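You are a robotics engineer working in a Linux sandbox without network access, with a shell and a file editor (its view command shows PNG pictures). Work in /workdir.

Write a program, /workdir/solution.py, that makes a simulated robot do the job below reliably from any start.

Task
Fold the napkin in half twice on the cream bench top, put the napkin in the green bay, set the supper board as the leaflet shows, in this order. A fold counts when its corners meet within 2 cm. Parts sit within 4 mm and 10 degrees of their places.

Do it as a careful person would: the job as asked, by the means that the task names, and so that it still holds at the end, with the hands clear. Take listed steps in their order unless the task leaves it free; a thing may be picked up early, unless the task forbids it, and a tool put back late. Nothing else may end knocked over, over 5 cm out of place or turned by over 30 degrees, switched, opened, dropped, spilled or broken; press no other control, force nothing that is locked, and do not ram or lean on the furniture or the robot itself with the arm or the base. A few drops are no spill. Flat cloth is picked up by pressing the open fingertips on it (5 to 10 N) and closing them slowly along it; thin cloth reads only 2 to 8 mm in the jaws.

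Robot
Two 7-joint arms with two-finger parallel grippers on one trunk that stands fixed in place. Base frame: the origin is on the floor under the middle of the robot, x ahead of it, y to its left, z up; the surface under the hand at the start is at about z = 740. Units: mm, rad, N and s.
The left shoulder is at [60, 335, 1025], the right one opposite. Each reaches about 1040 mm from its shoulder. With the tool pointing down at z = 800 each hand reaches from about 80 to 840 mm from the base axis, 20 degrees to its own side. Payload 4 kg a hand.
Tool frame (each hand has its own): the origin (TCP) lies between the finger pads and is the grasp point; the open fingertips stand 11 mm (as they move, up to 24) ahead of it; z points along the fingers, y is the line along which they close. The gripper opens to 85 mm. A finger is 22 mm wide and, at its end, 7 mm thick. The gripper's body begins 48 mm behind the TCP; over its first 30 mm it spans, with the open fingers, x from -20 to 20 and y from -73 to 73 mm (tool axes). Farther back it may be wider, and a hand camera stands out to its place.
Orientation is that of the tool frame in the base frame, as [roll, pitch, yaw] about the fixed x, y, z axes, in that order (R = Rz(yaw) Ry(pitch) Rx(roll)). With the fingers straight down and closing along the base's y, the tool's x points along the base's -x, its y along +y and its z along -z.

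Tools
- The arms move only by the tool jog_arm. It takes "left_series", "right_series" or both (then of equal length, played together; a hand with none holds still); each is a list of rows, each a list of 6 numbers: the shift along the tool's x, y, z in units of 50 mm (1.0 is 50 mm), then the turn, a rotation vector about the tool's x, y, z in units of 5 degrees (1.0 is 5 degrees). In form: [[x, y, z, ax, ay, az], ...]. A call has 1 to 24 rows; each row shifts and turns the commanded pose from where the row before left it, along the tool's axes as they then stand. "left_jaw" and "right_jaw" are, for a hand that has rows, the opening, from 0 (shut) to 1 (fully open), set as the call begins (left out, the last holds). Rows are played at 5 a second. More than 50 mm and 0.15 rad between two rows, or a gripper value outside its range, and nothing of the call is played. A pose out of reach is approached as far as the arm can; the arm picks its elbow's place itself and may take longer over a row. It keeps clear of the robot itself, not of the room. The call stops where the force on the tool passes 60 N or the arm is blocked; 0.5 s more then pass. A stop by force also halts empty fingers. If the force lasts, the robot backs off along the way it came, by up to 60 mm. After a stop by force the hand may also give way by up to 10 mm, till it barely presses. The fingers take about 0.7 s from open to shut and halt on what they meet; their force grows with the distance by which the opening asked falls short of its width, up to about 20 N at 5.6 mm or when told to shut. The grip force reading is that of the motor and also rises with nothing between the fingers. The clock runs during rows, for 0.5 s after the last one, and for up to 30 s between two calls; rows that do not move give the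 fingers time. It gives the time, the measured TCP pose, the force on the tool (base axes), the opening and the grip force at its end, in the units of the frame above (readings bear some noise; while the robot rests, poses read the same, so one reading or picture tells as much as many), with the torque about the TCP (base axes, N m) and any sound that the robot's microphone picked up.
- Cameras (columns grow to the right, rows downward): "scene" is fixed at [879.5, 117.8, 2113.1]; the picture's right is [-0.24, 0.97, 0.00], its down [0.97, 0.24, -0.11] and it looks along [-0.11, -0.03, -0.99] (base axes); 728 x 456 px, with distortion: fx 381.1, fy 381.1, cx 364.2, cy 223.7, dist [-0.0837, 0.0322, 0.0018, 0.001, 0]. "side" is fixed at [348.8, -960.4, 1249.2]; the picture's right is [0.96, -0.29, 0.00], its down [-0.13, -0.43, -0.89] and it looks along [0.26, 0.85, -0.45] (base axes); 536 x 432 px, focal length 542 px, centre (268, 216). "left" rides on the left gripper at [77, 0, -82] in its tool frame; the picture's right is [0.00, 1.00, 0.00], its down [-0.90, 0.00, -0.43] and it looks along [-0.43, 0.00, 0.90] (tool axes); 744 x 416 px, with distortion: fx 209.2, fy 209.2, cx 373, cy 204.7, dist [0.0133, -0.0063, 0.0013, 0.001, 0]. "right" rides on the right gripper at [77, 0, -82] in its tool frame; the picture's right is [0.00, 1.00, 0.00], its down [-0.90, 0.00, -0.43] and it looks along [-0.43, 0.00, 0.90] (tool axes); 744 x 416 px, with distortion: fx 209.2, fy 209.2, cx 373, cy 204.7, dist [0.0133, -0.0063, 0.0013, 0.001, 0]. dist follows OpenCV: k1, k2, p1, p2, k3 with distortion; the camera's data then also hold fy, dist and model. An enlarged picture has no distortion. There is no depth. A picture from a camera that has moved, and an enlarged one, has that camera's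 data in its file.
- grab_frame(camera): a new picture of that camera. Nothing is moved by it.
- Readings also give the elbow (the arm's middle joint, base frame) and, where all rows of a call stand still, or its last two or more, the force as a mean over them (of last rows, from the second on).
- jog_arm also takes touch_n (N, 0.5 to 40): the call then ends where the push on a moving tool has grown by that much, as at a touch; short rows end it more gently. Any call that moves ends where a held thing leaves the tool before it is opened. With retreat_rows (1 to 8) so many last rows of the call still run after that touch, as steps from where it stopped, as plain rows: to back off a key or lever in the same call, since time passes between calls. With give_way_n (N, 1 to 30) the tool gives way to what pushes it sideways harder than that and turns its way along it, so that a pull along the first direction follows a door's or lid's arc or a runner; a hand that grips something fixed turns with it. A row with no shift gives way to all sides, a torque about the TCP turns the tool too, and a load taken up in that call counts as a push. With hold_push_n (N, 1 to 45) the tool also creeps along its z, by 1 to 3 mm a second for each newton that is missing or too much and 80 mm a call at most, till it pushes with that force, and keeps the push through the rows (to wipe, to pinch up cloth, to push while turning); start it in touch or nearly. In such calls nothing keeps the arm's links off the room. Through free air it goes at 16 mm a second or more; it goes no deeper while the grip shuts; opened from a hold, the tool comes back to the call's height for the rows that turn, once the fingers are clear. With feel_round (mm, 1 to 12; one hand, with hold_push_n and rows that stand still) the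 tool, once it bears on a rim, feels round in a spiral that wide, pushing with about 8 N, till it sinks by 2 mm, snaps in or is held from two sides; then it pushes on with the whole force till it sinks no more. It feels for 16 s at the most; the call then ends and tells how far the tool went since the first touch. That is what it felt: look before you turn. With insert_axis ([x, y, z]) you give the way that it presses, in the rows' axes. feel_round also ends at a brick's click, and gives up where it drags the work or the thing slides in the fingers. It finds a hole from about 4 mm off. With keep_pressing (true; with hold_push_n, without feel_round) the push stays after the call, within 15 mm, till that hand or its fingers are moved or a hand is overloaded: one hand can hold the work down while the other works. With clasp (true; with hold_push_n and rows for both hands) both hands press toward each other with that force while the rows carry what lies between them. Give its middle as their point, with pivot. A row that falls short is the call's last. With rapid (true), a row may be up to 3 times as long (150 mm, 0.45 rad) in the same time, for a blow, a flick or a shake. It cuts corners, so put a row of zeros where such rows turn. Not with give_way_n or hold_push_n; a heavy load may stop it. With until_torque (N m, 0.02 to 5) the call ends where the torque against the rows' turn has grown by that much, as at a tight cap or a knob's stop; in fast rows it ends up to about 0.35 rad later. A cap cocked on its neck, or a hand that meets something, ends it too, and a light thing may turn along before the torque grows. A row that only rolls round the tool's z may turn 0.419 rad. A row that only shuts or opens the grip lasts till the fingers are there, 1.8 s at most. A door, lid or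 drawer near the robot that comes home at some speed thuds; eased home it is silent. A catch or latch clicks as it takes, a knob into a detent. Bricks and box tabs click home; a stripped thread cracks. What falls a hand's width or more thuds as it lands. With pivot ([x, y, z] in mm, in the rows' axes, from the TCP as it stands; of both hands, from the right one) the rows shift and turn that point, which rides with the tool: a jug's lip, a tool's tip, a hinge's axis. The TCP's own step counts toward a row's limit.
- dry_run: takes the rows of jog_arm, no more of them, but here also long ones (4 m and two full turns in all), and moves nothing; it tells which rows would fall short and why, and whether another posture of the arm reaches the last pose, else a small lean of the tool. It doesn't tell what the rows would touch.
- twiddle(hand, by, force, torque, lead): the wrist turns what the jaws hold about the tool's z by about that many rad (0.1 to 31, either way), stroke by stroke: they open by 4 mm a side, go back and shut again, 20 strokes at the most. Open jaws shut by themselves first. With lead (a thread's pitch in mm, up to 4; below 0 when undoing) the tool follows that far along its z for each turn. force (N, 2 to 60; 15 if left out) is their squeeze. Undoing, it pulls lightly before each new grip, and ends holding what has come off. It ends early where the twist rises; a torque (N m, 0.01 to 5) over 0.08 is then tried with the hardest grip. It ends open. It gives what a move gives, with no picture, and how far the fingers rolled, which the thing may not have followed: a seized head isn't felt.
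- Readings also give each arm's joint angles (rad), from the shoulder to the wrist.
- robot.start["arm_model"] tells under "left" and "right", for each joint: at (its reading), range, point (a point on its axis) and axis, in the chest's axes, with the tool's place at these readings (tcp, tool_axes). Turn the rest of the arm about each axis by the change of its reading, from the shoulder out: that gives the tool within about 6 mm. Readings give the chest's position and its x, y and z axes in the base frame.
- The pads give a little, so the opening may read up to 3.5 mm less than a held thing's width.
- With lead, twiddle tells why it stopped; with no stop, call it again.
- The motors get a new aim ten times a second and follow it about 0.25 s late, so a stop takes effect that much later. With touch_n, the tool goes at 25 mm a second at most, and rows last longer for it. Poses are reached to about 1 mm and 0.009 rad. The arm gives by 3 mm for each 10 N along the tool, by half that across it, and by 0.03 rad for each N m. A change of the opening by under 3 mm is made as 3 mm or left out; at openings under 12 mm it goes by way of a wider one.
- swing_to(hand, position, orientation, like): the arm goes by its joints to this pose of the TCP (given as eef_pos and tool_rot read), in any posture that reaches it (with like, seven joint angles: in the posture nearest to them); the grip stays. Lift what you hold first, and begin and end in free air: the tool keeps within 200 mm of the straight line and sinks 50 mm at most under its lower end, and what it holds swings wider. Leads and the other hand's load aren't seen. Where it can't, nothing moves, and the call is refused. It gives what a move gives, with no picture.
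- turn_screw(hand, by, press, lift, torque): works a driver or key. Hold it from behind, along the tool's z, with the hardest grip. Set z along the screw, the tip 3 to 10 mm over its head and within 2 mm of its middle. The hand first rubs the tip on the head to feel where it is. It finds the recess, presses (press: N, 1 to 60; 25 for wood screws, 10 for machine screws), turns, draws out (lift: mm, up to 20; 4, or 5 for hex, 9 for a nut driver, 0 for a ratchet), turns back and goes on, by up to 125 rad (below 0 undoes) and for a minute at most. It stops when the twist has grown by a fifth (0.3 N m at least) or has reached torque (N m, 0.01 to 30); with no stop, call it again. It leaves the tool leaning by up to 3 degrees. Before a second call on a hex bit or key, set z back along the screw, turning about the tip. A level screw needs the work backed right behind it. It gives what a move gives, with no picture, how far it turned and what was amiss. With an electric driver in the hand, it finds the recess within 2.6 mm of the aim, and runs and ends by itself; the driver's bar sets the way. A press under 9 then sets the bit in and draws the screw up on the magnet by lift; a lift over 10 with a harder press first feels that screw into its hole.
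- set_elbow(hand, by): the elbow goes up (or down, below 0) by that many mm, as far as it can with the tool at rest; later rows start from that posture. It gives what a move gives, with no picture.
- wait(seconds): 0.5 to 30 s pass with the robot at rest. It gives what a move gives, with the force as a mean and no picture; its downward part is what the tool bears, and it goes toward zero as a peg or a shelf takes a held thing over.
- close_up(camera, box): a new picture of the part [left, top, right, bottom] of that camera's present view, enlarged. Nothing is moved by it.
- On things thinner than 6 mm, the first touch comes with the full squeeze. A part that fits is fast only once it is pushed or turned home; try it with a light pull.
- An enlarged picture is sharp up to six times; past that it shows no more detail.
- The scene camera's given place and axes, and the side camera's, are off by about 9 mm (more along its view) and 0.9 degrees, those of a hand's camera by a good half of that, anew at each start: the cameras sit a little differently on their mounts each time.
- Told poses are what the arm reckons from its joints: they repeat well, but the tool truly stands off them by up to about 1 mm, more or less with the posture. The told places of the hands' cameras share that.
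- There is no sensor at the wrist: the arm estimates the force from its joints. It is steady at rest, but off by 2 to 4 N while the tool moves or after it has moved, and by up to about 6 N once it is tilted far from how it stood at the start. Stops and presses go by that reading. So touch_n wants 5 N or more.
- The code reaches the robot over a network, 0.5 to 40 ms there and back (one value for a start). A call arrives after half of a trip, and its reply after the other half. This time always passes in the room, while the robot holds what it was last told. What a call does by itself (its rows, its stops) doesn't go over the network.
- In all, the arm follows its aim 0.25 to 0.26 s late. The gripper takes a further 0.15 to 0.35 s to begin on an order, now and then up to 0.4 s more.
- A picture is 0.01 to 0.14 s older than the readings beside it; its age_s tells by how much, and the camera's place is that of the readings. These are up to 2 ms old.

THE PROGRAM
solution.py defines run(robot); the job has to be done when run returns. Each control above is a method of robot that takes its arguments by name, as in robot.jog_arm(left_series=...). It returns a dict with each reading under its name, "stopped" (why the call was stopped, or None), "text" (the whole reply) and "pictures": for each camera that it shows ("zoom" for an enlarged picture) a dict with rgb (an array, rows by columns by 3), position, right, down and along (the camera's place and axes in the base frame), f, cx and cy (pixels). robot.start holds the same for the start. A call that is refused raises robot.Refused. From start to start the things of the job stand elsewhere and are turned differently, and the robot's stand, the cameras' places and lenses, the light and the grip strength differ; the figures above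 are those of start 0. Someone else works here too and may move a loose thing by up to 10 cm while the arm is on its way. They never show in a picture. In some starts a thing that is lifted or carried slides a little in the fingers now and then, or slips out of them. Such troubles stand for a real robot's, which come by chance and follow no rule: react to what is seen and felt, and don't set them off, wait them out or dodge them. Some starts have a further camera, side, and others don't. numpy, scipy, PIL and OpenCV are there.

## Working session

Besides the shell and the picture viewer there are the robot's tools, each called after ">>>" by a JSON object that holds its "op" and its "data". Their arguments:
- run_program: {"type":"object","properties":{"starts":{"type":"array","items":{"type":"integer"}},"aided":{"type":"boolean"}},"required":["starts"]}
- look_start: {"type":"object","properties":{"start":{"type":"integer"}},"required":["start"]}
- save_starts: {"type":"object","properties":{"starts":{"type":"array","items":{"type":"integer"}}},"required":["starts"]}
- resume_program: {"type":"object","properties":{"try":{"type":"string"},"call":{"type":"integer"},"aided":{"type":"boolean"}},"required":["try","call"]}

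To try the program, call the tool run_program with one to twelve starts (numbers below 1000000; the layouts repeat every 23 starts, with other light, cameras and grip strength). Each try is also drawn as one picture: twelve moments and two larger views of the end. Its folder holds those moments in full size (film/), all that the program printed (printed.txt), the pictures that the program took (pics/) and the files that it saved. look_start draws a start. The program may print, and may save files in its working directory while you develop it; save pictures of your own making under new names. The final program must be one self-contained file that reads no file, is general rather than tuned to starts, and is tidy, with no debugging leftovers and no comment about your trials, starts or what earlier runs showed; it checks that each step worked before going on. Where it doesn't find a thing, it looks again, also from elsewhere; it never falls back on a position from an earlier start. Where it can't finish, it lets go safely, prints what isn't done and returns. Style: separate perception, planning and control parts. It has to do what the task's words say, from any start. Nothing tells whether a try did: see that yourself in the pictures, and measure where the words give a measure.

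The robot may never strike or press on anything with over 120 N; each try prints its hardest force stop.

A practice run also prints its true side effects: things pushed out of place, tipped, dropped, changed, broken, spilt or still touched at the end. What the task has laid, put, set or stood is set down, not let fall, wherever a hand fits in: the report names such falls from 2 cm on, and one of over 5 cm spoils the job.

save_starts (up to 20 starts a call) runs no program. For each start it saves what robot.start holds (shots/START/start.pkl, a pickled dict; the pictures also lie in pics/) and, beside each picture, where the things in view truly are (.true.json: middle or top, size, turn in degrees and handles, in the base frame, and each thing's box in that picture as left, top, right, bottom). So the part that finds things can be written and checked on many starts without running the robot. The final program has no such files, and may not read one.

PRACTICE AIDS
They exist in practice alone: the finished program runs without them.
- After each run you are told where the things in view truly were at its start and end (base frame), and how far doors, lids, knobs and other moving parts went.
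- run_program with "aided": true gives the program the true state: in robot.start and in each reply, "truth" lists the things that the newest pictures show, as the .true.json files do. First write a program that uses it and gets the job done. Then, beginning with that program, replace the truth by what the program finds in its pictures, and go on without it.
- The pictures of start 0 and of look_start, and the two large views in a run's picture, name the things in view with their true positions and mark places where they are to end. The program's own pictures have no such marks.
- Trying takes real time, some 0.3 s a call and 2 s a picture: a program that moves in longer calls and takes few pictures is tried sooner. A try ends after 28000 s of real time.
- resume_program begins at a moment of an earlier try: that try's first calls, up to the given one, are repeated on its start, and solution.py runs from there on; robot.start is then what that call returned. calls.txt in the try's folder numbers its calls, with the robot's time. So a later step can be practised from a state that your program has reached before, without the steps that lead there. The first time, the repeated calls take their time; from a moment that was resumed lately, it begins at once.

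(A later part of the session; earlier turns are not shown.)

```bash
cd /workdir && cat src/1_geometry.py src/2_things.py src/3_perception.py
```

```text
"""Folds a napkin twice, lays it in the green bay and sets the supper board.

Parts of this file: geometry, knowledge of the things, perception, planning, control, the job.
Lengths are in mm and angles in rad. Heights named z count from the floor, others from the bench.
"""
from dataclasses import dataclass, replace
from itertools import combinations, cycle, product

import cv2
import numpy as np
from scipy.optimize import least_squares
from scipy.spatial.transform import Rotation

# ======================================================================================
# Geometry
# ======================================================================================

TOP = 740.0
UP = np.array([0.0, 0.0, 1.0])
HANDS = ("left", "right")


class Failure(Exception):
    """A step could not be done."""


def other(hand):
    return HANDS[1 - HANDS.index(hand)]


def rot(vector):
    return Rotation.from_rotvec(vector).as_matrix()


def rotvec(matrix):
    return Rotation.from_matrix(matrix).as_rotvec()


def spin(angle):
    return rot(UP * angle)


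def norm(vector):
    return float(np.linalg.norm(vector))


def unit(vector):
    return np.asarray(vector, float) / max(norm(vector), 1e-9)


def wrap(angle, period=2 * np.pi):
    return (angle + period / 2) % period - period / 2


def bearing(vector):
    vector = np.asarray(vector, float)
    return np.arctan2(vector[..., 1], vector[..., 0])


def toward(angle):
    return np.stack([np.cos(angle), np.sin(angle), 0.0 * angle], -1)


def flat(vector):
    return np.array([vector[0], vector[1], 0.0])


def above(point, height=0.0):
    """The point at this height over the bench top."""
    return np.array([point[0], point[1], TOP + height])


@dataclass
class Pose:
    """A place and a set of axes (as columns)."""
    p: np.ndarray
    R: np.ndarray

    @staticmethod
    def level(point, yaw, height=0.0):
        return Pose(above(point, height), spin(yaw))

    @property
    def yaw(self):
        return bearing(self.R[:, 0])

    def out(self, local):
        return np.asarray(local, float) @ self.R.T + self.p

    def into(self, points):
        return (np.asarray(points, float) - self.p) @ self.R

    def __matmul__(self, other):
        return Pose(self.out(other.p), self.R @ other.R)

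    def inverse(self):
        return Pose(-self.p @ self.R, self.R.T)

    def moved(self, shift):
        return Pose(self.p + shift, self.R)

    def raised(self, height):
        return self.moved(UP * height)

    def turned(self, angle):
        return Pose(self.p, self.R @ spin(angle))

    def along(self, x, y=0.0, z=0.0):
        return Pose(self.out([x, y, z]), self.R)

    def blend(self, other, share):
        return Pose(self.p + share * (other.p - self.p),
                    self.R @ rot(share * rotvec(self.R.T @ other.R)))


def lathe(profile, count=48):
    """Points on a solid of revolution about z, from its (radius, height) profile."""
    angle = np.linspace(0, 2 * np.pi, count, endpoint=False)
    return np.vstack([np.c_[r * np.cos(angle), r * np.sin(angle), np.full(count, h)]
                      for r, h in profile])


# ======================================================================================
# Knowledge of the things
# ======================================================================================

BENCH_SIZE = (690.0, 1190.0)
BENCH_COLOUR = (0.09, 0.13)

SIDE = 314.0        # of the napkin
CELL = SIDE / 8     # between its white lines
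HEM = 37.0          # from the last of them to its edge
HALF_FOLDED = 150.5     # from a fold to the edges that meet
STRIP = (HALF_FOLDED, 308.0)
SQUARE = (HALF_FOLDED, HALF_FOLDED)
DIAGONAL = SIDE * np.sqrt(2)
INSET = 33.0        # how far within a corner it is pinched

# The board's x runs from the bay to the seats, its y away from the carrot's slot.
BOARD_HALF = (205.0, 108.0)
DECK = 12.0
RIM = 4.0
BAY_MIDDLE = (-100.0, 0.0, DECK)
BAY_HALF = 96.5
BAY_WALL = 26.0
SEAT_RINGS = ((50, 68, 24.3), (160, 68, 23.3), (105, 35, 16.8), (50, -12, 23.3), (160, -12, 23.3))
SLOT = (105, -78, 60.0, 15.5)
SOCKET_FLOOR = 18.0
SOCKET_TOP = 34.0


@dataclass(frozen=True, eq=False)
class Kind:
    """A sort of loose part. Its frame stands on the surface under it, with z up."""
    name: str
    colour: str
    pieces: tuple               # convex sets of points whose outlines show; the first has the colour
    radius: float
    height: float
    grip_width: float = 0.0
    grip_height: float = 0.0    # how far down the fingertips go
    fill: tuple = (0.7, 1.0)    # least and greatest share of the first piece that has the colour
    gap: float = 3.0            # how far apart the scraps of that colour lie
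    proof: float = 0.45         # the share of its outlines that a picture has to bear out
    period: float = 0.0         # the turn after which it looks the same; 0 if any turn will do
    star: tuple = ()            # radius, height and bearing of a point of its stars


def turned(*profiles):
    return tuple(lathe(profile) for profile in profiles)


def carrot_points():
    """The carrot on its side, pointing along x, about the middle of its length."""
    points = lathe(((7.0, -54.5), (13.0, -47.5), (6.1, 49.0), (2.6, 54.5)))
    return points[:, [2, 0, 1]] @ rot([0, 0.072, 0]).T + [0, 0, 9.3]


CLEMENTINE = Kind("clementine", "orange",
                  turned([(24 * np.cos(t), 19.3 + 21.3 * np.sin(t)) for t in np.linspace(-1.2, 1.3, 21)]),
                  24.5, 40, 49, 11, proof=0.3)
PIE = Kind("mince pie", "filling", turned([(20.6, 22.7)], [(27, 18), (27.3, 19.7), (26.3, 20.4)]),
           27.5, 23, 55, 8, fill=(0.25, 0.8), gap=7, period=2 * np.pi / 5, star=(14.5, 23, np.pi / 2))
CARROT = Kind("carrot", "orange", (carrot_points(),), 13, 26, 21, 4, period=2 * np.pi)
HOLDER = Kind("candle holder", "gold",
              turned([(22.2, 0.5), (22.2, 4.8), (11.8, 33.8)], [(11.8, 33.8)], [(8.2, 33.8)],
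                     [(11.8, 17.7), (11.8, 33.8)]),
              22.5, SOCKET_TOP, 24, 14, fill=(0.5, 1.0), proof=0.25)
CANDLE = Kind("candle", "green", turned([(7.8, 0.3), (7.8, 45.6), (3.2, 51.6)]), 8, 58, 16, 25, proof=0.25)
RING = Kind("candle ring", "red", turned([(15.7, 0), (15.7, 8.8)], [(8.6, 8.8)]),
            16, 9, 32, 1.5, fill=(0.25, 0.88), gap=9, period=np.pi / 3, star=(12.3, 9, 0))
BOTTLE = Kind("milk bottle", "red",
              turned([(15.2, 81.5), (15.2, 90.7), (14.2, 91.7)], [(23.3, 0), (23.3, 55.6)]),
              23.5, 92, 31, 74, fill=(0.88, 1.0))
REST = Kind("candle rest", "brown", turned([(20, 0), (20, 16)], [(8.5, 16)]), 20, 16, fill=(0.6, 1.0))
KINDS = (CLEMENTINE, PIE, CARROT, HOLDER, CANDLE, RING, BOTTLE, REST)


@dataclass(frozen=True, eq=False)
class Step:
    """A part and where it goes, in the board's frame."""
    kind: Kind
    seat: tuple
    sink: float = RIM       # how deep it sinks into its seat
    play: float = 1.5       # how far to try to each side if it meets the rim
    stacked: bool = False   # whether it goes on the part before it
    turn: float = 0.0

    def pose(self, board):
        return board @ Pose(np.array(self.seat, float), spin(self.turn))


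LEAFLET = (Step(CLEMENTINE, (105, 35, DECK)),
           Step(PIE, (50, -12, DECK)),
           Step(PIE, (160, -12, DECK)),
           Step(CARROT, (105, -78, DECK), play=0),
           Step(HOLDER, (160, 68, DECK)),
           Step(CANDLE, (160, 68, DECK + SOCKET_FLOOR), SOCKET_TOP - SOCKET_FLOOR, 0.8, True),
           Step(RING, (160, 68, DECK + SOCKET_TOP), SOCKET_FLOOR + CANDLE.height - SOCKET_TOP, 0.9, True),
           Step(BOTTLE, (50, 68, DECK)))


@dataclass(eq=False)
class Part:
    kind: Kind
    pose: Pose
    support: float = 0.0    # the share of its outlines that the picture bears out


def same_spot(part, second):
    return norm(flat(part.pose.p - second.pose.p)) < 0.8 * (part.kind.radius + second.kind.radius)


def footprint(kind):
    """Points round the underside of a part."""
    return kind.pieces[0][::6] if kind is CARROT else lathe(((kind.radius, 0),), 12)


def closing_steps(kind):
    """The openings by which the fingers close on a part; a pie takes only a slow, light squeeze."""
    return (58.0, 54.5, 51.2, 48.0) if kind is PIE else (kind.grip_width - 10,)


def squeezed(kind, axis, width):
    """The shape of a part between fingers that close along this axis: a pie gives, the others don't."""
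    give = max(0.0, 1 - (width + 1.5) / kind.grip_width) if kind is PIE else 0.0
    return replace(kind, pieces=tuple(piece - give * np.outer(piece @ axis, axis) for piece in kind.pieces))


# ======================================================================================
# Perception
# ======================================================================================

LEVER = 200.0   # turns are fitted as arcs at this radius, so that all unknowns are in mm


class View:
    """An undistorted picture, with its camera's place corrected and its colour cast removed."""

    def __init__(self, picture, mount, tint):
        axes = np.array([picture[key] for key in ("right", "down", "along")]).T
        self.told = Pose(np.array(picture["position"], float), rot(rotvec(axes)))
        self.f = picture["f"]
        self.centre = np.array([picture["cx"], picture["cy"]])
        self.rgb = np.asarray(picture["rgb"], np.float32)
        soft = cv2.GaussianBlur(self.rgb + 6, (0, 0), 1.0)
        self.red = np.log(soft[..., 0] / soft[..., 1]) - np.float32(tint[0])
        self.yellow = np.log(soft[..., 1] / soft[..., 2]) - np.float32(tint[1])
        self.light = np.log(soft.mean(2))
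        self.remount(mount)

    def remount(self, mount):
        self.eye = self.told @ Pose(mount[:3], rot(mount[3:6] / LEVER))

    def project(self, points):
        local = self.eye.into(points)
        return self.centre + self.f * local[..., :2] / np.maximum(local[..., 2:], 1.0)

    def rays(self, pixels):
        pixels = np.asarray(pixels, float)
        ones = np.ones(pixels.shape[:-1] + (1,))
        return np.concatenate([(pixels - self.centre) / self.f, ones], -1) @ self.eye.R.T

    def ground(self, pixels, z):
        """Where the rays of these pixels pass the height z."""
        rays = self.rays(pixels)
        reach = (z - self.eye.p[2]) / np.minimum(rays[..., 2], -0.05)
        return self.eye.p + rays * reach[..., None]

    def pixel_size(self, point):
        return self.eye.into(point)[2] / self.f

    def sample(self, image, points):
        """The image at a two-dimensional array of points; nan outside the picture."""
        pixels = np.clip(self.project(points), -9, 9999).astype(np.float32)
        return cv2.remap(np.asarray(image, np.float32), pixels[..., 0], pixels[..., 1],
                         cv2.INTER_LINEAR, borderValue=np.nan)

    def mask(self, colour):
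        red, yellow = self.red, self.yellow
        if colour == "orange":
            mask = (red > 0.36) & (yellow > 0.4) & (yellow < 2.3 * red) & (red + yellow > 0.9)
        elif colour == "gold":
            mask = (yellow > 0.45) & (yellow > 2.4 * red) & (red > 0)
        elif colour == "green":
            mask = red < -0.15
        elif colour == "red":
            mask = (red > 0.55) & (yellow < 0.25) | (red > 0.33) & (yellow < 0.02)
        elif colour == "filling":
            size = int(17 * self.f / (self.eye.p[2] - TOP - 20)) | 1
            crust, shine = (cv2.morphologyEx(image, cv2.MORPH_CLOSE, np.ones((size, size), np.uint8),
                                             borderType=cv2.BORDER_CONSTANT, borderValue=0)
                            for image in (yellow, self.light))
            darker = shine - self.light
            mask = (crust > 0.33) & (red > -0.07) & (darker > np.where(yellow < 0.6 * crust, 0.2, 0.55))
        else:
            mask = (red > 0.2) & (red < 0.55) & (yellow < 0.95 * red) & (yellow > -0.12)
        return mask.astype(np.uint8)


def grid(frame, half_x, half_y, step):
    """Points on a frame's xy plane; the first index runs along x, the second along y."""
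    xs, ys = (np.arange(-half + step / 2, half, step) for half in (half_x, half_y))
    x, y = np.meshgrid(xs, ys, indexing="ij")
    return frame.out(np.dstack([x, y, np.zeros_like(x)]))


def disc(diameter):
    size = 2 * int(diameter / 2) + 1
    return cv2.getStructuringElement(cv2.MORPH_ELLIPSE, (size, size))


# ---------------------------------------------------------------- bench and board

def find_board(view):
    """The rough pose of the board from its square green bay, or None."""
    best, best_area = None, 0.8 * (2 * BAY_HALF) ** 2
    for contour in cv2.findContours(view.mask("green"), cv2.RETR_EXTERNAL, cv2.CHAIN_APPROX_NONE)[0]:
        outline = view.ground(contour[:, 0], TOP + DECK + 5)[:, :2].astype(np.float32)
        middle, sides, degrees = cv2.minAreaRect(outline)
        area = cv2.contourArea(outline)
        if area > best_area and max(abs(side - 2 * BAY_HALF) for side in sides) < 22:
            best, best_area = (middle, np.radians(degrees)), area
    if best is None:
        return None

    def wood(yaw):
        points = grid(Pose.level(above(best[0]) + 205 * toward(yaw), yaw, DECK), 90, 90, 10)
        red, yellow = view.sample(view.red, points), view.sample(view.yellow, points)
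        return np.mean((red > 0.15) & (red < 0.5) & (yellow > 0.19))

    yaw = max(best[1] + np.arange(4) * np.pi / 2, key=wood)
    if wood(yaw) < 0.45:
        return None
    return Pose.level(above(best[0]) - BAY_MIDDLE[0] * toward(yaw), yaw)


def bench_colour(view, board):
    """The usual colour round the board, which is that of the bench top."""
    points = grid(board, 380, 260, 8)
    local = np.abs(board.into(points))
    outside = (local[..., 0] > BOARD_HALF[0] + 20) | (local[..., 1] > BOARD_HALF[1] + 20)
    red, yellow, light = (view.sample(image, points)[outside]
                          for image in (view.red, view.yellow, view.light))
    usable = light > np.nanmedian(light) - 0.25
    colours = np.c_[red[usable], yellow[usable]]
    colour = np.median(colours, 0)
    for reach in (0.08, 0.04, 0.03):
        near = np.abs(colours - colour).max(1) < reach
        colour = colours[near].mean(0) if near.any() else colour
    return colour


def find_bench(view, board):
    """The bench's frame: x points away from the robot across the top, y along it."""
    red, yellow = bench_colour(view, board)
    cream = ((np.abs(cv2.GaussianBlur(view.red, (0, 0), 1.2) - red) < 0.045)
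             & (np.abs(cv2.GaussianBlur(view.yellow, (0, 0), 1.2) - yellow) < 0.05))

    def best_at(yaw, step):
        points = grid(Pose.level(board.p, yaw), 700, 1150, step)
        votes = np.nan_to_num(view.sample(cream, points) - 0.5)
        votes[np.all(np.abs(board.into(points)[..., :2]) < BOARD_HALF, -1)] = 0.5
        size = tuple(int(round(side / step)) for side in BENCH_SIZE[::-1])
        score = cv2.boxFilter(votes, -1, size, borderType=cv2.BORDER_CONSTANT)
        index = np.unravel_index(np.argmax(score), score.shape)
        shift = [-step / 2 * (1 - count % 2) for count in size[::-1]] + [0]
        return score[index], Pose.level(points[index] + spin(yaw) @ shift, yaw)

    yaws = bearing(board.p) + np.radians(np.arange(-90, 90, 3))
    rough = max((best_at(yaw, 15) for yaw in yaws), key=lambda found: found[0])[1]
    yaws = rough.yaw + np.radians(np.arange(-3, 3.1, 0.5))
    return max((best_at(yaw, 5) for yaw in yaws), key=lambda found: found[0])[1]


def board_edges():
    """Rows of x, y, outward normal, upper and lower height along the board's upright faces."""
    rows = []

    def circle(x, y, radius, sign):
        for normal in lathe(((1, 0),), 40)[:, :2]:
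            rows.append([*([x, y] + radius * normal), *(sign * normal), DECK + RIM - 0.4, DECK])

    def box(x, y, half, sign, upper, lower, sides=((1, 0), (0, 1), (-1, 0), (0, -1))):
        for normal in np.array(sides):
            count = int(np.abs(normal[::-1]) @ half / 3.5)
            for along in np.linspace(-0.85, 0.85, count):
                rows.append([*([x, y] + (normal + along * normal[::-1]) * half),
                             *(sign * normal), upper, lower])

    for x, y, radius in SEAT_RINGS:
        circle(x, y, radius, -1)
        circle(x, y, radius + 3.4, 1)
    box(*SLOT[:2], np.array(SLOT[2:]), -1, DECK + RIM - 0.5, DECK)
    box(*SLOT[:2], np.array(SLOT[2:]) + 3, 1, DECK + RIM - 0.5, DECK)
    box(*BAY_MIDDLE[:2], np.full(2, BAY_HALF), -1, BAY_WALL - 1.5, DECK)
    box(*BAY_MIDDLE[:2], np.full(2, BAY_HALF + 5.7), 1, BAY_WALL - 1.5, DECK, ((1, 0),))
    box(0, 0, np.array(BOARD_HALF), 1, DECK - 2, 0.7)
    return np.array(rows)


BOARD_EDGES = board_edges()


def edge_points(view, board, edges):
    """Where these faces end against the paler surface beside them, and their normals."""
    points = board.out(edges[:, [0, 1, 4]])
    normals = np.c_[edges[:, 2:4], np.zeros(len(edges))] @ board.R.T
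    facing = ((view.told.p - points) * normals).sum(1) > 0
    points[facing, 2] = TOP + edges[facing, 5]
    return points, normals


def snap_edges(view, board, reach):
    """The board's edges that show within reach of where they should, and their pixels."""
    points, normals = edge_points(view, board, BOARD_EDGES)
    steps, step = np.linspace(-reach, reach, 31, retstep=True)
    profile = view.sample(view.red, points[:, None] + normals[:, None] * steps[:, None])
    half = max(1, int(round(0.6 / step)))
    drop = np.nan_to_num(profile[:, :-2 * half] - profile[:, 2 * half:])
    index = drop[:, 1:-1].argmax(1) + 1
    before, peak, after = (drop[np.arange(len(drop)), index + k] for k in (-1, 0, 1))
    fine = np.clip((before - after) / (2 * (before - 2 * peak + after) - 1e-9), -1, 1)
    found = (np.isfinite(profile).all(1) & (peak > 0.04) & (peak >= np.maximum(before, after))
             & (profile.max(1) > 0.2) & (profile.max(1) < 0.6))
    pixels = view.project(points + normals * (steps[index + half] + fine * step)[:, None])
    return BOARD_EDGES[found], pixels[found]


def fit_board(views, board, mount, reaches, free_board=True, free_mount=False):
    """Fits the board's pose, the camera's mount, or both to the edges in these views.

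    Returns the board, the mount and how many edge points agree with them.
    """
    state = np.r_[board.p[:2], board.yaw * LEVER, mount]
    free = np.r_[[free_board] * 3, [free_mount] * 6]
    agree = 0

    def apply(values):
        state[free] = values
        for view in views:
            view.remount(state[3:])
        return Pose.level(state[:2], state[2] / LEVER)

    def misses(values, matches):
        pose, out = apply(values), []
        for view, (edges, pixels) in zip(views, matches):
            points, normals = edge_points(view, pose, edges)
            out.append(((view.ground(pixels, points[:, 2]) - points) * normals).sum(1))
        return np.concatenate(out)

    for reach in reaches:
        board = apply(state[free])
        matches = [snap_edges(view, board, reach) for view in views]
        if sum(len(edges) for edges, _ in matches) < 40:
            return board, state[3:], 0
        fit = least_squares(misses, state[free], args=(matches,), loss="cauchy",
                            f_scale=reach / 6, max_nfev=10)
        board, agree = apply(fit.x), int(np.sum(np.abs(fit.fun) < 0.5))
    return board, state[3:], agree


# ---------------------------------------------------------------- loose parts

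COMPASS = lathe(((1, 0),), 48)[:, :2]


@dataclass
class Blob:
    """A patch of one colour: how far it extends each way, in pixels."""
    extent: np.ndarray
    middle: np.ndarray
    area: float
    fill: float


def blobs(view, kind):
    """The patches of a kind's colour in a view; scraps that lie close together count as one."""
    pixel = (view.eye.p[2] - TOP) / view.f
    mask = cv2.morphologyEx(view.mask(kind.colour), cv2.MORPH_OPEN, disc(min(5, 1.2 / pixel)))
    count, labels, boxes, _ = cv2.connectedComponentsWithStats(cv2.dilate(mask, disc(kind.gap / pixel)))
    found = []
    for label in range(1, count):
        if boxes[label, cv2.CC_STAT_AREA] * pixel ** 2 < 100:
            continue
        pixels = cv2.findNonZero(mask * (labels == label))
        hull = cv2.convexHull(pixels)
        moments = cv2.moments(hull)
        if moments["m00"] * pixel ** 2 > 80:
            found.append(Blob((hull[:, 0] @ COMPASS.T).max(0) + 0.5,
                              np.array([moments["m10"], moments["m01"]]) / moments["m00"],
                              moments["m00"], min(1.0, len(pixels) / moments["m00"])))
    return found


def nudged(kind, pose, motions, amounts):
    """The pose after so much of each motion: a shift and a turn about the part's middle."""
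    twist = amounts @ motions
    middle, turn = pose.out(kind.pieces[0].mean(0)), rot(twist[3:] / 50)
    return Pose(middle + turn @ (pose.p - middle) + twist[:3], turn @ pose.R)


def fit_blob(view, kind, pose, blob, motions):
    """Moves a part till its patch holds the blob snugly. Returns the pose and the misfit."""
    scale = view.pixel_size(pose.out(kind.pieces[0].mean(0)))

    def misses(amounts):
        points = nudged(kind, pose, motions, amounts).out(kind.pieces[0])
        beyond = ((view.project(points) @ COMPASS.T).max(0) - blob.extent) * scale
        return np.r_[np.where(beyond > 0, np.log1p(np.abs(beyond)), beyond), 0.01 * amounts]

    fit = least_squares(misses, np.zeros(len(motions)), max_nfev=20)
    return nudged(kind, pose, motions, fit.x), float(np.mean(np.abs(fit.fun)))


def outline(view, points, count=60):
    """Evenly spaced points on the outline of a convex set, and its outward normals there."""
    pixels = view.project(points)
    ring = cv2.convexHull(pixels.astype(np.float32), returnPoints=False)[:, 0]
    ring = np.r_[ring, ring[0]]
    sides = np.diff(pixels[ring], axis=0)
    ends = np.r_[0, np.cumsum(np.linalg.norm(sides, axis=1) + 1e-9)]
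    spots = (np.arange(count) + 0.5) / count * ends[-1]
    side = np.searchsorted(ends, spots) - 1
    share = ((spots - ends[side]) / np.diff(ends)[side])[:, None]
    normals = sides[side][:, ::-1] * [1, -1] / np.diff(ends)[side, None]
    return points[ring[side]] * (1 - share) + points[ring[side + 1]] * share, normals


def snap_outlines(view, kind, pose, reach):
    """Points of the part's outlines, their normals, and the strongest edge near each."""
    points, normals = map(np.vstack, zip(*(outline(view, pose.out(piece)) for piece in kind.pieces)))
    scale = view.pixel_size(points.mean(0))
    steps, step = np.linspace(-1, 1, 25, retstep=True)
    span = max(reach / scale, 2.5) + 1
    probes = (view.project(points)[:, None] + normals[:, None] * span * steps[:, None]).astype(np.float32)
    half = max(1, int(round(1 / (span * step))))
    change = 0
    for image in (view.light, view.red, view.yellow):
        profile = cv2.remap(image, probes[..., 0], probes[..., 1], cv2.INTER_LINEAR, borderValue=np.nan)
        change = change + np.nan_to_num(profile[:, 2 * half:] - profile[:, :-2 * half]) ** 2
    change = np.sqrt(change)
    index = change[:, 1:-1].argmax(1) + 1
    before, peak, after = (change[np.arange(len(change)), index + k] for k in (-1, 0, 1))
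    fine = np.clip((before - after) / (2 * (before - 2 * peak + after) - 1e-9), -1, 1)
    found = (peak > 0.045) & (peak >= np.maximum(before, after))
    pixels = view.project(points) + normals * (span * (steps[index + half] + fine * step))[:, None]
    return pose.into(points[found]), normals[found], pixels[found], len(points)


def fit_outlines(view, kind, pose, motions, reaches=(2.5, 1.5, 1.0)):
    """Moves a part till its outlines lie on the picture's edges."""
    scale = view.pixel_size(pose.out(kind.pieces[0].mean(0)))
    support = 0.0
    for reach in reaches:
        local, normals, pixels, count = snap_outlines(view, kind, pose, reach)
        if len(local) < 15:
            return Part(kind, pose)

        def misses(amounts):
            points = nudged(kind, pose, motions, amounts).out(local)
            return np.r_[((view.project(points) - pixels) * normals).sum(1) * scale, 0.02 * amounts]

        fit = least_squares(misses, np.zeros(len(motions)), loss="cauchy",
                            f_scale=max(reach / 4, scale / 2), max_nfev=12)
        pose = nudged(kind, pose, motions, fit.x)
        support = np.sum(np.abs(fit.fun[:len(local)]) < 0.4 + 0.7 * scale) / count
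    return Part(kind, pose, float(support))


def star_turn(view, kind, pose):
    """The turn of a starred part about its z that its stars show, and how clearly they do."""
    radius, height, point = kind.star
    circles = lathe([(radius + offset, height) for offset in (-1, 0, 1)], 120).reshape(3, 120, 3)
    level = view.sample(view.yellow, pose.out(circles)).mean(0)
    if np.isnan(level).mean() > 0.3:
        return 0.0, 0.0
    count = round(2 * np.pi / kind.period)
    wave = np.nan_to_num(level - np.nanmean(level)) @ np.exp(2j * np.pi * count * np.arange(120) / 120)
    return wrap(np.angle(wave) / count - point, kind.period), abs(wave) / 60


def resting_motions(kind):
    return np.eye(6)[[0, 1, 5] if kind is CARROT else [0, 1]]


def sliding_motions(kind, tool):
    """How a part can move between a tool's fingers."""
    shifts = np.c_[tool.R.T, np.zeros((3, 3))]
    return shifts if kind is CLEMENTINE else np.vstack([shifts, np.r_[0, 0, 0, tool.R[:, 1]]])


def surround(part, margin):
    """Points that enclose a part with this much to spare."""
    return part.pose.out(np.vstack(part.kind.pieces))[::4, None] + lathe(((margin, 0),), 4)


def shows_colour(view, part):
    """Whether the picture has the part's colour where the part is thought to be."""
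    hull = cv2.convexHull(view.project(part.pose.out(part.kind.pieces[0])).round().astype(np.int32))
    inside = cv2.fillConvexPoly(np.zeros(view.red.shape, np.uint8), hull, 1) > 0
    return inside.any() and view.mask(part.kind.colour)[inside].mean() > 0.3 * part.kind.fill[0]


def track_part(view, part, motions):
    """Follows a part that may have moved a little, or a good deal, since it was last seen."""
    kind = part.kind
    best = fit_outlines(view, kind, part.pose, motions)
    if best.support < 0.75:
        for blob in blobs(view, kind):
            pose, misfit = fit_blob(view, kind, part.pose, blob, motions)
            if misfit < 1.5 and norm(pose.p - part.pose.p) < 25:
                best = max(best, fit_outlines(view, kind, pose, motions), key=lambda fit: fit.support)
    return best if best.support > (0.35 if shows_colour(view, best) else 0.65) else None


def with_star_turn(view, part):
    """A resting part turned as its stars show, or None if it should have stars and shows none."""
    if part is None or not part.kind.star:
        return part
    turn, clarity = star_turn(view, part.kind, part.pose)
    return replace(part, pose=Pose(part.pose.p, part.pose.R @ spin(turn))) if clarity > 0.07 else None


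def floor_height(board, point):
    """The height of the surface under a point."""
    return DECK if np.all(np.abs(board.into(point)[:2]) < BOARD_HALF) else 0.0


def find_parts(view, board):
    """The parts that rest the right way up on the bench or the board."""
    found = []
    for kind in KINDS:
        patch, motions = kind.pieces[0], resting_motions(kind)
        for blob in blobs(view, kind):
            height = floor_height(board, view.ground(blob.middle, TOP + DECK / 2 + patch[:, 2].mean()))
            spot = view.ground(blob.middle, TOP + height + patch[:, 2].mean())
            yaws = [0.0]
            if kind is CARROT:
                widths = blob.extent + np.roll(blob.extent, len(COMPASS) // 2)
                ahead = view.ground(blob.middle + 9 * COMPASS[np.argmax(widths)], spot[2])
                yaws = bearing(ahead - spot) + np.array([0, np.pi])
            guesses = [Pose.level(spot, yaw, height) for yaw in yaws]
            model = view.project(guesses[0].out(patch)).astype(np.float32)
            share = blob.area / max(cv2.contourArea(cv2.convexHull(model)), 1)
            if not (kind.fill[0] <= blob.fill <= kind.fill[1] and 0.5 < share < 1.35):
                continue
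            pose, misfit = min((fit_blob(view, kind, guess, blob, motions) for guess in guesses),
                               key=lambda pair: pair[1])
            if misfit < 1.0 + 0.5 * view.pixel_size(spot):
                found.append(with_star_turn(view, fit_outlines(view, kind, pose, motions)))
    return [part for part in found if part and part.support > part.kind.proof]
```

```bash
cd /workdir && cat src/4_perception_cloth.py src/5_planning.py
```

```text
# ---------------------------------------------------------------- the napkin

@dataclass
class Tip:
    """A point of the napkin's outline. `lattice` tells how much it looks like a true corner."""
    p: np.ndarray
    outward: float
    angle: float
    lattice: float

    @property
    def true(self):
        """A corner shows its cell if it lies flat, and is sharper than any fold's end if it is pleated."""
        return self.lattice > 0.42 or self.angle < 1.3

    @property
    def spot(self):
        """Where it is pinched."""
        return above(self.p - INSET * toward(self.outward))


class Cloth:
    """The napkin as it shows from above: its outline, and the white lines on it."""
    STEP = 1.5

    def __init__(self, view, frame, half):
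        self.frame, self.half = frame, half
        points = grid(frame, half, half, self.STEP)
        red, yellow = view.sample(view.red, points), view.sample(view.yellow, points)
        mask = ((red > 0.5) & (yellow < 0.3) | (red > 0.33) & (yellow < 0.06)).astype(np.uint8)
        mask = cv2.morphologyEx(cv2.morphologyEx(mask, cv2.MORPH_CLOSE, disc(9)), cv2.MORPH_OPEN, disc(3))
        contours = cv2.findContours(mask, cv2.RETR_EXTERNAL, cv2.CHAIN_APPROX_NONE)[0]
        contour = max(contours, key=cv2.contourArea, default=np.zeros((1, 1, 2), np.int32))
        self.mask = cv2.drawContours(np.zeros_like(mask), [contour], 0, 1, -1)
        self.share = self.mask.sum() * (self.STEP / SIDE) ** 2
        if self.share < 0.06:
            raise Failure("the napkin does not show")
        unseen = np.pad(np.isnan(red), 1, constant_values=True)
        self.whole = not np.any(unseen & (cv2.dilate(np.pad(self.mask, 1), disc(5)) > 0))
        self.middle = points[self.mask > 0].mean(0)
        self.white = np.nan_to_num(1 - red / np.nanpercentile(red[self.mask > 0], 65))
        self.outline = self.even(points[contour[:, 0, 1], contour[:, 0, 0]])

    @staticmethod
    def even(points, pitch=2.0):
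        """A closed line, smoothed and counterclockwise, with its points evenly spaced."""
        points = sum(np.roll(points, shift, 0) for shift in (-1, 0, 1)) / 3
        if np.cross(points - points[0], np.roll(points, -1, 0) - points[0])[:, 2].sum() < 0:
            points = points[::-1]
        points = np.vstack([points, points[:1]])
        along = np.r_[0, np.cumsum(np.linalg.norm(np.diff(points, axis=0), axis=1))]
        return np.column_stack([np.interp(np.arange(0, along[-1], pitch), along, axis) for axis in points.T])

    def sample(self, image, points):
        """One of its images at a two-dimensional array of points."""
        cells = ((self.frame.into(points)[..., :2] + self.half) / self.STEP - 0.5).astype(np.float32)
        return cv2.remap(image.astype(np.float32), cells[..., 1], cells[..., 0], cv2.INTER_LINEAR)

    def depth(self, point, outward):
        """How far the napkin goes back from a point."""
        return float(np.max((point - self.outline) @ toward(outward)))

    def chord(self, frame):
        """How far the outline reaches behind and ahead along a frame's x axis."""
        local = frame.into(self.outline)
        near = local[np.abs(local[:, 1]) < 9, 0]
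        return np.array([np.median(part[part > part.max() - 15]) if part.size else 0.0 for part in (-near, near)])

    def line_strength(self, corner, edge, across):
        """How plainly a white line runs along an edge, a cell away from it."""
        along = np.linspace(6, 62, 20)
        offsets = np.array([(near, near + slant) for near in np.arange(31, 45, 1.5) for slant in np.arange(-9, 10, 3)])
        away = offsets[:, :1] + (offsets[:, 1:] - offsets[:, :1]) * along / 62
        points = corner + along[:, None] * edge + away[..., None] * across
        line = self.sample(self.white, points) - self.sample(self.white, points - 9 * across)
        return float(np.percentile(line, 30, axis=1).max())

    def white_line(self, frame):
        """The y of the white line that runs along a frame's x axis, close by its origin; NaN if none shows."""
        offsets = np.arange(-18, 18.1, 0.5)
        points = frame.out([[(x, y, 0) for y in offsets] for x in range(-18, 19, 2)])
        profile = np.median(self.sample(self.white, points), axis=0)
        weights = np.maximum(profile - 0.6 * profile.max(), 0) * (np.abs(offsets - offsets[profile.argmax()]) < 7)
        return float(weights @ offsets / weights.sum()) if profile.max() - profile.min() > 0.25 else np.nan

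    def onto_line(self, frame):
        """A frame, moved sideways onto the white line that runs by it."""
        return frame.along(0, np.nan_to_num(self.white_line(frame)))

    def ledge(self, frame):
        """How far lower layers stick out past the top one, at the hem that a frame's x axis points to."""
        inset = 10.0
        return inset + self.white_line(frame.along(self.chord(frame)[1] - HEM - inset).turned(np.pi / 2))

    def mismatch(self, frame, fold):
        """How far apart the layers end along a frame's x axis. If a fold lies behind, what one has more another lacks."""
        excess = 1.4 * (self.chord(frame).sum() - HALF_FOLDED) if fold else 0.0
        return float(np.nan_to_num(np.max([abs(self.ledge(frame)), excess]), nan=SIDE))

    def open_corner(self, frame, leg):
        """The frames, just within a corner of the folded napkin, that point to its two hems.

        The corner lies ahead along a frame's x axis, and to its left if `leg` is 1, else to its right.
        """
        for _ in range(2):
            frame = frame.along(self.chord(frame)[1] - 26)
            frame = frame.along(0, leg * (self.chord(frame.turned(leg * np.pi / 2))[1] - 26))
        return frame, frame.turned(leg * np.pi / 2)

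    def gap(self, frame, leg, folds):
        """How far apart the napkin's own corners lie at such a corner, after so many folds."""
        first, second = self.open_corner(frame, leg)
        return float(np.hypot(self.mismatch(first, True), self.mismatch(second, folds > 1)))

    def top_corner(self, frame, leg):
        """The tip of the top layer at such a corner."""
        hems = self.open_corner(frame, leg)
        point = hems[0].p + sum((26 - np.nan_to_num(self.ledge(hem))) * hem.R[:, 0] for hem in hems)
        return Tip(point, frame.yaw + leg * np.pi / 4, np.pi / 2, 1.0)

    def askew(self, *sides):
        """By how much its outline differs from a rectangle with these sides, the shorter first."""
        frame, half = self.box()
        misses = (np.abs(frame.into(self.outline)[:, :2]) - half).max(1)
        return float(max(np.abs(2 * half - sides).max(), np.percentile(np.abs(misses), 90)))

    def box(self):
        """The rectangle that fits the outline: its frame, with x along the shorter side, and half sizes."""
        middle, sides, degrees = cv2.minAreaRect(self.outline[:, :2].astype(np.float32))

        def misses(values):
            local = np.abs(Pose.level(values[:2], values[2] / LEVER).into(self.outline)[:, :2])
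            return (local - values[3:]).max(1)

        start = [*middle, np.radians(degrees) * LEVER, *np.divide(sides, 2)]
        x, y, turn, *half = least_squares(misses, start, loss="cauchy", f_scale=3.0).x
        frame = Pose.level((x, y), turn / LEVER + np.pi / 2 * (half[0] > half[1]))
        return frame, np.sort(half)

    def tips(self):
        """The outline's sharp points, the likeliest true corner first."""
        line = self.outline
        ahead, behind = (np.roll(line, -24 * sign, 0) - np.roll(line, -4 * sign, 0) for sign in (1, -1))
        angles = np.arctan2(np.cross(ahead, behind)[:, 2], (ahead * behind).sum(1)) % (2 * np.pi)
        bulge = np.cross(np.roll(line, -9, 0) - line, np.roll(line, 9, 0) - line)[:, 2] / -np.linalg.norm(
            np.roll(line, -9, 0) - np.roll(line, 9, 0), axis=1)
        tips = []
        for index in np.argsort(bulge):
            if bulge[index] > -4.5:
                break
            if angles[index] < 2.4 and all(norm(line[index] - tip.p) > 35 for tip in tips):
                first, second = unit(ahead[index]), unit(behind[index])
                outward = bearing(first) + angles[index] / 2 + np.pi
                point = line[index] + 3 * toward(outward)
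                lattice = min(self.line_strength(point, first, second), self.line_strength(point, second, first))
                tips.append(Tip(point, wrap(outward), angles[index], lattice))
        return sorted(tips, key=lambda tip: -tip.lattice)

    def corners(self):
        """The four points of the outline that span the most, counterclockwise."""
        tips = self.tips()
        hull = cv2.convexHull(self.outline[:, :2].astype(np.float32), returnPoints=False)[:, 0]
        points = [tip.p for tip in tips]
        for point in self.outline[hull]:
            if all(norm(point - each) > 30 for each in points):
                points.append(point)
        tips += [Tip(point, bearing(point - self.middle), np.pi, 0.0) for point in points[len(tips):]]

        def span(four):
            area = np.cross(four[2].p - four[0].p, four[3].p - four[1].p)[2]
            return area * (1 + 0.1 * sum(tip.true for tip in four))

        return list(max(combinations(sorted(tips, key=lambda tip: bearing(tip.p - self.middle)), 4), key=span))


def free_edges(corners, about_flat):
    """The pairs of these corners, each counterclockwise, that an edge of the napkin runs between."""
    edges = []
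    for first, second in zip(corners, corners[1:] + corners[:1]):
        edge = second.p - first.p
        askew = (wrap(bearing(edge) - first.outward - 0.75 * np.pi), wrap(bearing(edge) - second.outward - 0.25 * np.pi))
        plain = first.true and second.true and max(first.lattice, second.lattice) > 0.42
        if (plain or about_flat) and 0.76 < norm(edge) / SIDE < 1.1 and np.abs(askew).max() < 0.6:
            edges.append((first, second))
    return edges


def fit_square(corners):
    """The frame of the flat napkin that fits its four corners; one of them may well be out of place."""
    points = np.array([tip.p for tip in corners]) @ (1, 1j, 0)
    spokes = DIAGONAL / 2 * 1j ** (np.arange(4) + 0.5)
    trust = np.array([1.0 if tip.true else 0.4 for tip in corners])
    weights = trust
    for _ in range(8):
        middle, offset = np.average(points, weights=weights), np.average(spokes, weights=weights)
        yaw = np.angle(weights @ ((points - middle) * np.conj(spokes - offset)))
        middle -= offset * np.exp(1j * yaw)
        misses = np.abs(points - middle - spokes * np.exp(1j * yaw))
        weights = trust / (1 + (misses / (8 + np.sort(misses)[2])) ** 4)
    return Pose.level((middle.real, middle.imag), yaw)


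# ======================================================================================
# Planning
# ======================================================================================

OPENING = 85.0
WRIST = 310.0       # from the TCP back to the wrist
REACH = 715.0       # the farthest that the wrist should be from the shoulder
PAD = 11.0          # half a finger's width
HOVER = 75.0        # how far over its grasp a hand stops to look
SPARE = 12.0        # how much wider than a part the fingers open


def tip_length(opening):
    """How far the fingertips stand ahead of the TCP."""
    return float(np.interp(opening, (0, 25, 42, 64, 85), (23.9, 23.9, 22.0, 17.6, 11.0)))


def tool_axes(side, lean=0.0, roll=0.0):
    """Fingers down and the camera toward `side`; a lean points the fingers that way too."""
    return spin(side) @ rot([roll, 0, 0]) @ rot([0, -lean, 0]) @ np.diag([1.0, -1.0, -1.0])


class Arm:
    """What an arm can reach."""

    def __init__(self, model, chest):
        self.shoulder = np.array(model["point"][1]) + chest
        self.roll_sign = np.sign(np.dot(model["axis"][6], model["tool_axes"][2]))

    def stretch(self, pose):
        return norm(pose.out([0, 0, -WRIST]) - self.shoulder)

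    def reaches(self, *poses):
        return all(self.stretch(pose) < REACH for pose in poses)

    def outward(self, point):
        return bearing(point - self.shoulder)

    def way(self, start, goal, last_joint):
        """Poses from start to goal that roll the wrist the way which keeps it off its stops."""
        change = Rotation.from_matrix(start.R.T @ goal.R).as_quat()
        twist = wrap(2 * np.arctan2(change[2], change[3]))
        swing = rotvec(start.R.T @ goal.R @ spin(-twist))
        drift = wrap(self.outward(goal.p) - self.outward(start.p))
        twist = min((twist, twist - np.sign(twist) * 2 * np.pi),
                    key=lambda turn: abs(last_joint + self.roll_sign * (turn + drift)))
        count = int(1 + np.hypot(twist, norm(swing)) / 0.28)
        return [Pose(start.p + share * (goal.p - start.p), start.R @ rot(share * swing) @ spin(share * twist))
                for share in np.arange(1, count + 1) / count]

    def rest_pose(self):
        side = np.sign(self.shoulder[1]) * 0.75
        return Pose(above(self.shoulder + 370 * toward(side), 360), tool_axes(side, 0.2))

    def vantage(self, camera, point, distance, turn=0.0, lean=0.44, aim=0.12):
        """A tool pose whose camera faces the point from about this far, leaning as much as it must."""
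        side = self.outward(point)
        for extra in np.arange(0, 0.9, 0.04):
            axes = rot(-(lean + extra) * toward(side + np.pi / 2)) @ tool_axes(side + turn)
            sight = axes @ camera.R @ unit([0, -aim, 1])
            pose = Pose(point - distance * sight - axes @ camera.p, axes)
            if self.reaches(pose):
                break
        while not self.reaches(pose):
            pose = pose.moved(-10 * toward(side))
        return pose


def gripper_points(opening):
    """Points on the outside of the fingers, the gripper's body and the camera, in the tool frame."""
    tip, half = tip_length(opening), opening / 2
    sections = [(PAD, half, tip), (PAD, half + 7, tip), (PAD, half + 12, tip - 12), (PAD, half + 13, tip - 30),
                (18, half + 28, tip - 48), (20, 25, -48), (20, 73, -55), (38, 60, -90)]
    points = [(sx * x, sy * y, z) for x, y, z in sections for sx in (-1, 0, 1) for sy in (-1, 1)]
    points += [(x, y, z) for x, z in ((50, -72), (75, -64), (100, -72)) for y in (-24, 0, 24)]
    return np.array(points, float)


def columns(part):
    """Rows of x, y, radius and top z of upright cylinders that hold a part."""
    kind, pose = part.kind, part.pose
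    if kind is CARROT:
        centres = pose.out([(x, 0, 9) for x in np.linspace(-45, 45, 7)])
        return np.c_[centres[:, :2], np.linspace(15, 10, 7), centres[:, 2] + np.linspace(17, 7, 7)]
    centres = pose.out([(0, 0, h) for h in np.linspace(0, kind.height, 4)])
    top = centres[:, 2].max() + kind.radius * norm(pose.R[:2, 2])
    return np.c_[centres[:, :2], np.full(4, kind.radius), np.full(4, top)]


class Surroundings:
    """The things that a hand has to keep clear of."""

    def __init__(self, bench, board, parts):
        self.bench, self.board = bench, board
        self.columns = np.vstack([np.array([[0.0, 0.0, 0.0, 0.0]])] + [columns(part) for part in parts])

    def clearance(self, points):
        """The least distance from these points to the parts, the board and its bay."""
        aside = np.linalg.norm(points[:, None, :2] - self.columns[:, :2], axis=2) - self.columns[:, 2]
        least = np.maximum(aside, points[:, None, 2] - self.columns[:, 3]).min()
        local = self.board.into(points)
        for middle, half, top in (((0, 0), BOARD_HALF, DECK - 4), (BAY_MIDDLE[:2], (BAY_HALF + 6,) * 2, BAY_WALL + 6)):
            aside = (np.abs(local[:, :2] - middle) - half).max(1)
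            least = min(least, np.maximum(aside, local[:, 2] - top).min())
        return float(least)

    def cost(self, points):
        """Grows as the points come near a thing, or near the leaflet at the back of the bench."""
        local = self.bench.into(points)
        beyond = max(0.0, np.max(local[:, 0] - 0.3 * local[:, 2]) - 30)
        clearance = self.clearance(points)
        return 0.03 * max(0.0, 12 - clearance) + 0.5 * max(0.0, 3 - clearance) + 0.01 * beyond

    def carrying_height(self, start, goal, load, least):
        """The lowest lift over the goal at which tool and load pass clear of everything."""
        for lift in np.arange(least, 200, 8.0):
            ends = [Pose(np.r_[pose.p[:2], goal.p[2] + lift], pose.R) for pose in (start, goal)]
            way = [ends[0].blend(ends[1], share).out(load) for share in np.linspace(0, 1, 40)]
            if ends[0].p[2] > start.p[2] + 15 and self.clearance(np.vstack(way)) > 12:
                break
        return float(lift)


def grip_on(kind, side, lean, roll=0.0):
    """The tool's pose in a part's frame when it holds that part."""
    axes = tool_axes(side, lean, roll)
    tip = tip_length(kind.grip_width)
    contact = np.array([-np.clip(20 * np.sin(lean), -5, 5), 0, tip - 4])
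    if kind is CARROT:
        pose = Pose(np.array([-4.0, 0, 9.6]) - axes @ contact, axes)
    else:
        pose = Pose(-axes @ contact, axes)
    lowest = pose.out(gripper_points(kind.grip_width + SPARE * (kind is CARROT))[:12])[:, 2].min()
    if kind is CARROT:
        return pose.raised(np.clip(1.5 - lowest, -2, 2))
    return pose.raised(kind.grip_height - lowest)


@dataclass
class Transfer:
    """How a part is taken to its seat: by which hand and grip, and how it is turned at each end."""
    kind: Kind
    hand: str
    grip: Pose
    pick_yaw: float
    seat_turn: float

    def grasp(self, part):
        return Pose(part.pose.p, spin(self.pick_yaw)) @ self.grip


def plan_transfer(arms, world, part, seat):
    """The plainest way to take a part to its seat that is within reach and clear of other things."""
    kind = part.kind
    points = gripper_points(kind.grip_width + SPARE)
    if kind is CARROT:
        grips = [(side, lean, roll) for side in (0, np.pi) for lean in np.radians(np.arange(-30, 41, 10))
                 for roll in np.radians(np.arange(-30, 31, 5))]
    else:
        grips = [(0, lean, 0) for lean in np.radians(np.arange(0, 41, 4))]

    def rate(arm, grip, spot, yaw):
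        tool = Pose(spot, spin(yaw)) @ grip
        off = wrap(tool.yaw - arm.outward(spot))
        if abs(off) > 2.4 or not arm.reaches(tool, tool.raised(70)):
            return np.inf
        return 0.12 * off ** 2 + world.cost(tool.out(points))

    best, best_cost = None, np.inf
    for side, lean, roll in sorted(grips, key=lambda grip: abs(grip[1]) + 3 * abs(grip[2])):
        effort = abs(lean) + 3 * abs(roll)
        if effort > best_cost:
            break
        grip = grip_on(kind, side, lean, roll)
        for hand, arm in arms.items():
            turns = [0.0] if kind is CARROT else np.radians(np.arange(0, 360, 6))
            picks = [rate(arm, grip, part.pose.p, part.pose.yaw + turn) for turn in turns]
            places = [rate(arm, grip, seat.p, seat.yaw + turn) for turn in turns]
            costs = effort + np.add.outer(picks, places)
            if kind.period:
                costs[np.abs(wrap(np.subtract.outer(turns, turns), kind.period)) > 0.01] = np.inf
            pick, place = np.unravel_index(np.argmin(costs), costs.shape)
            if costs[pick, place] < best_cost:
                best_cost = costs[pick, place]
                best = Transfer(kind, hand, grip, part.pose.yaw + turns[pick], turns[place])
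    if best is None:
        raise Failure(f"the {kind.name} is out of reach")
    return best
```

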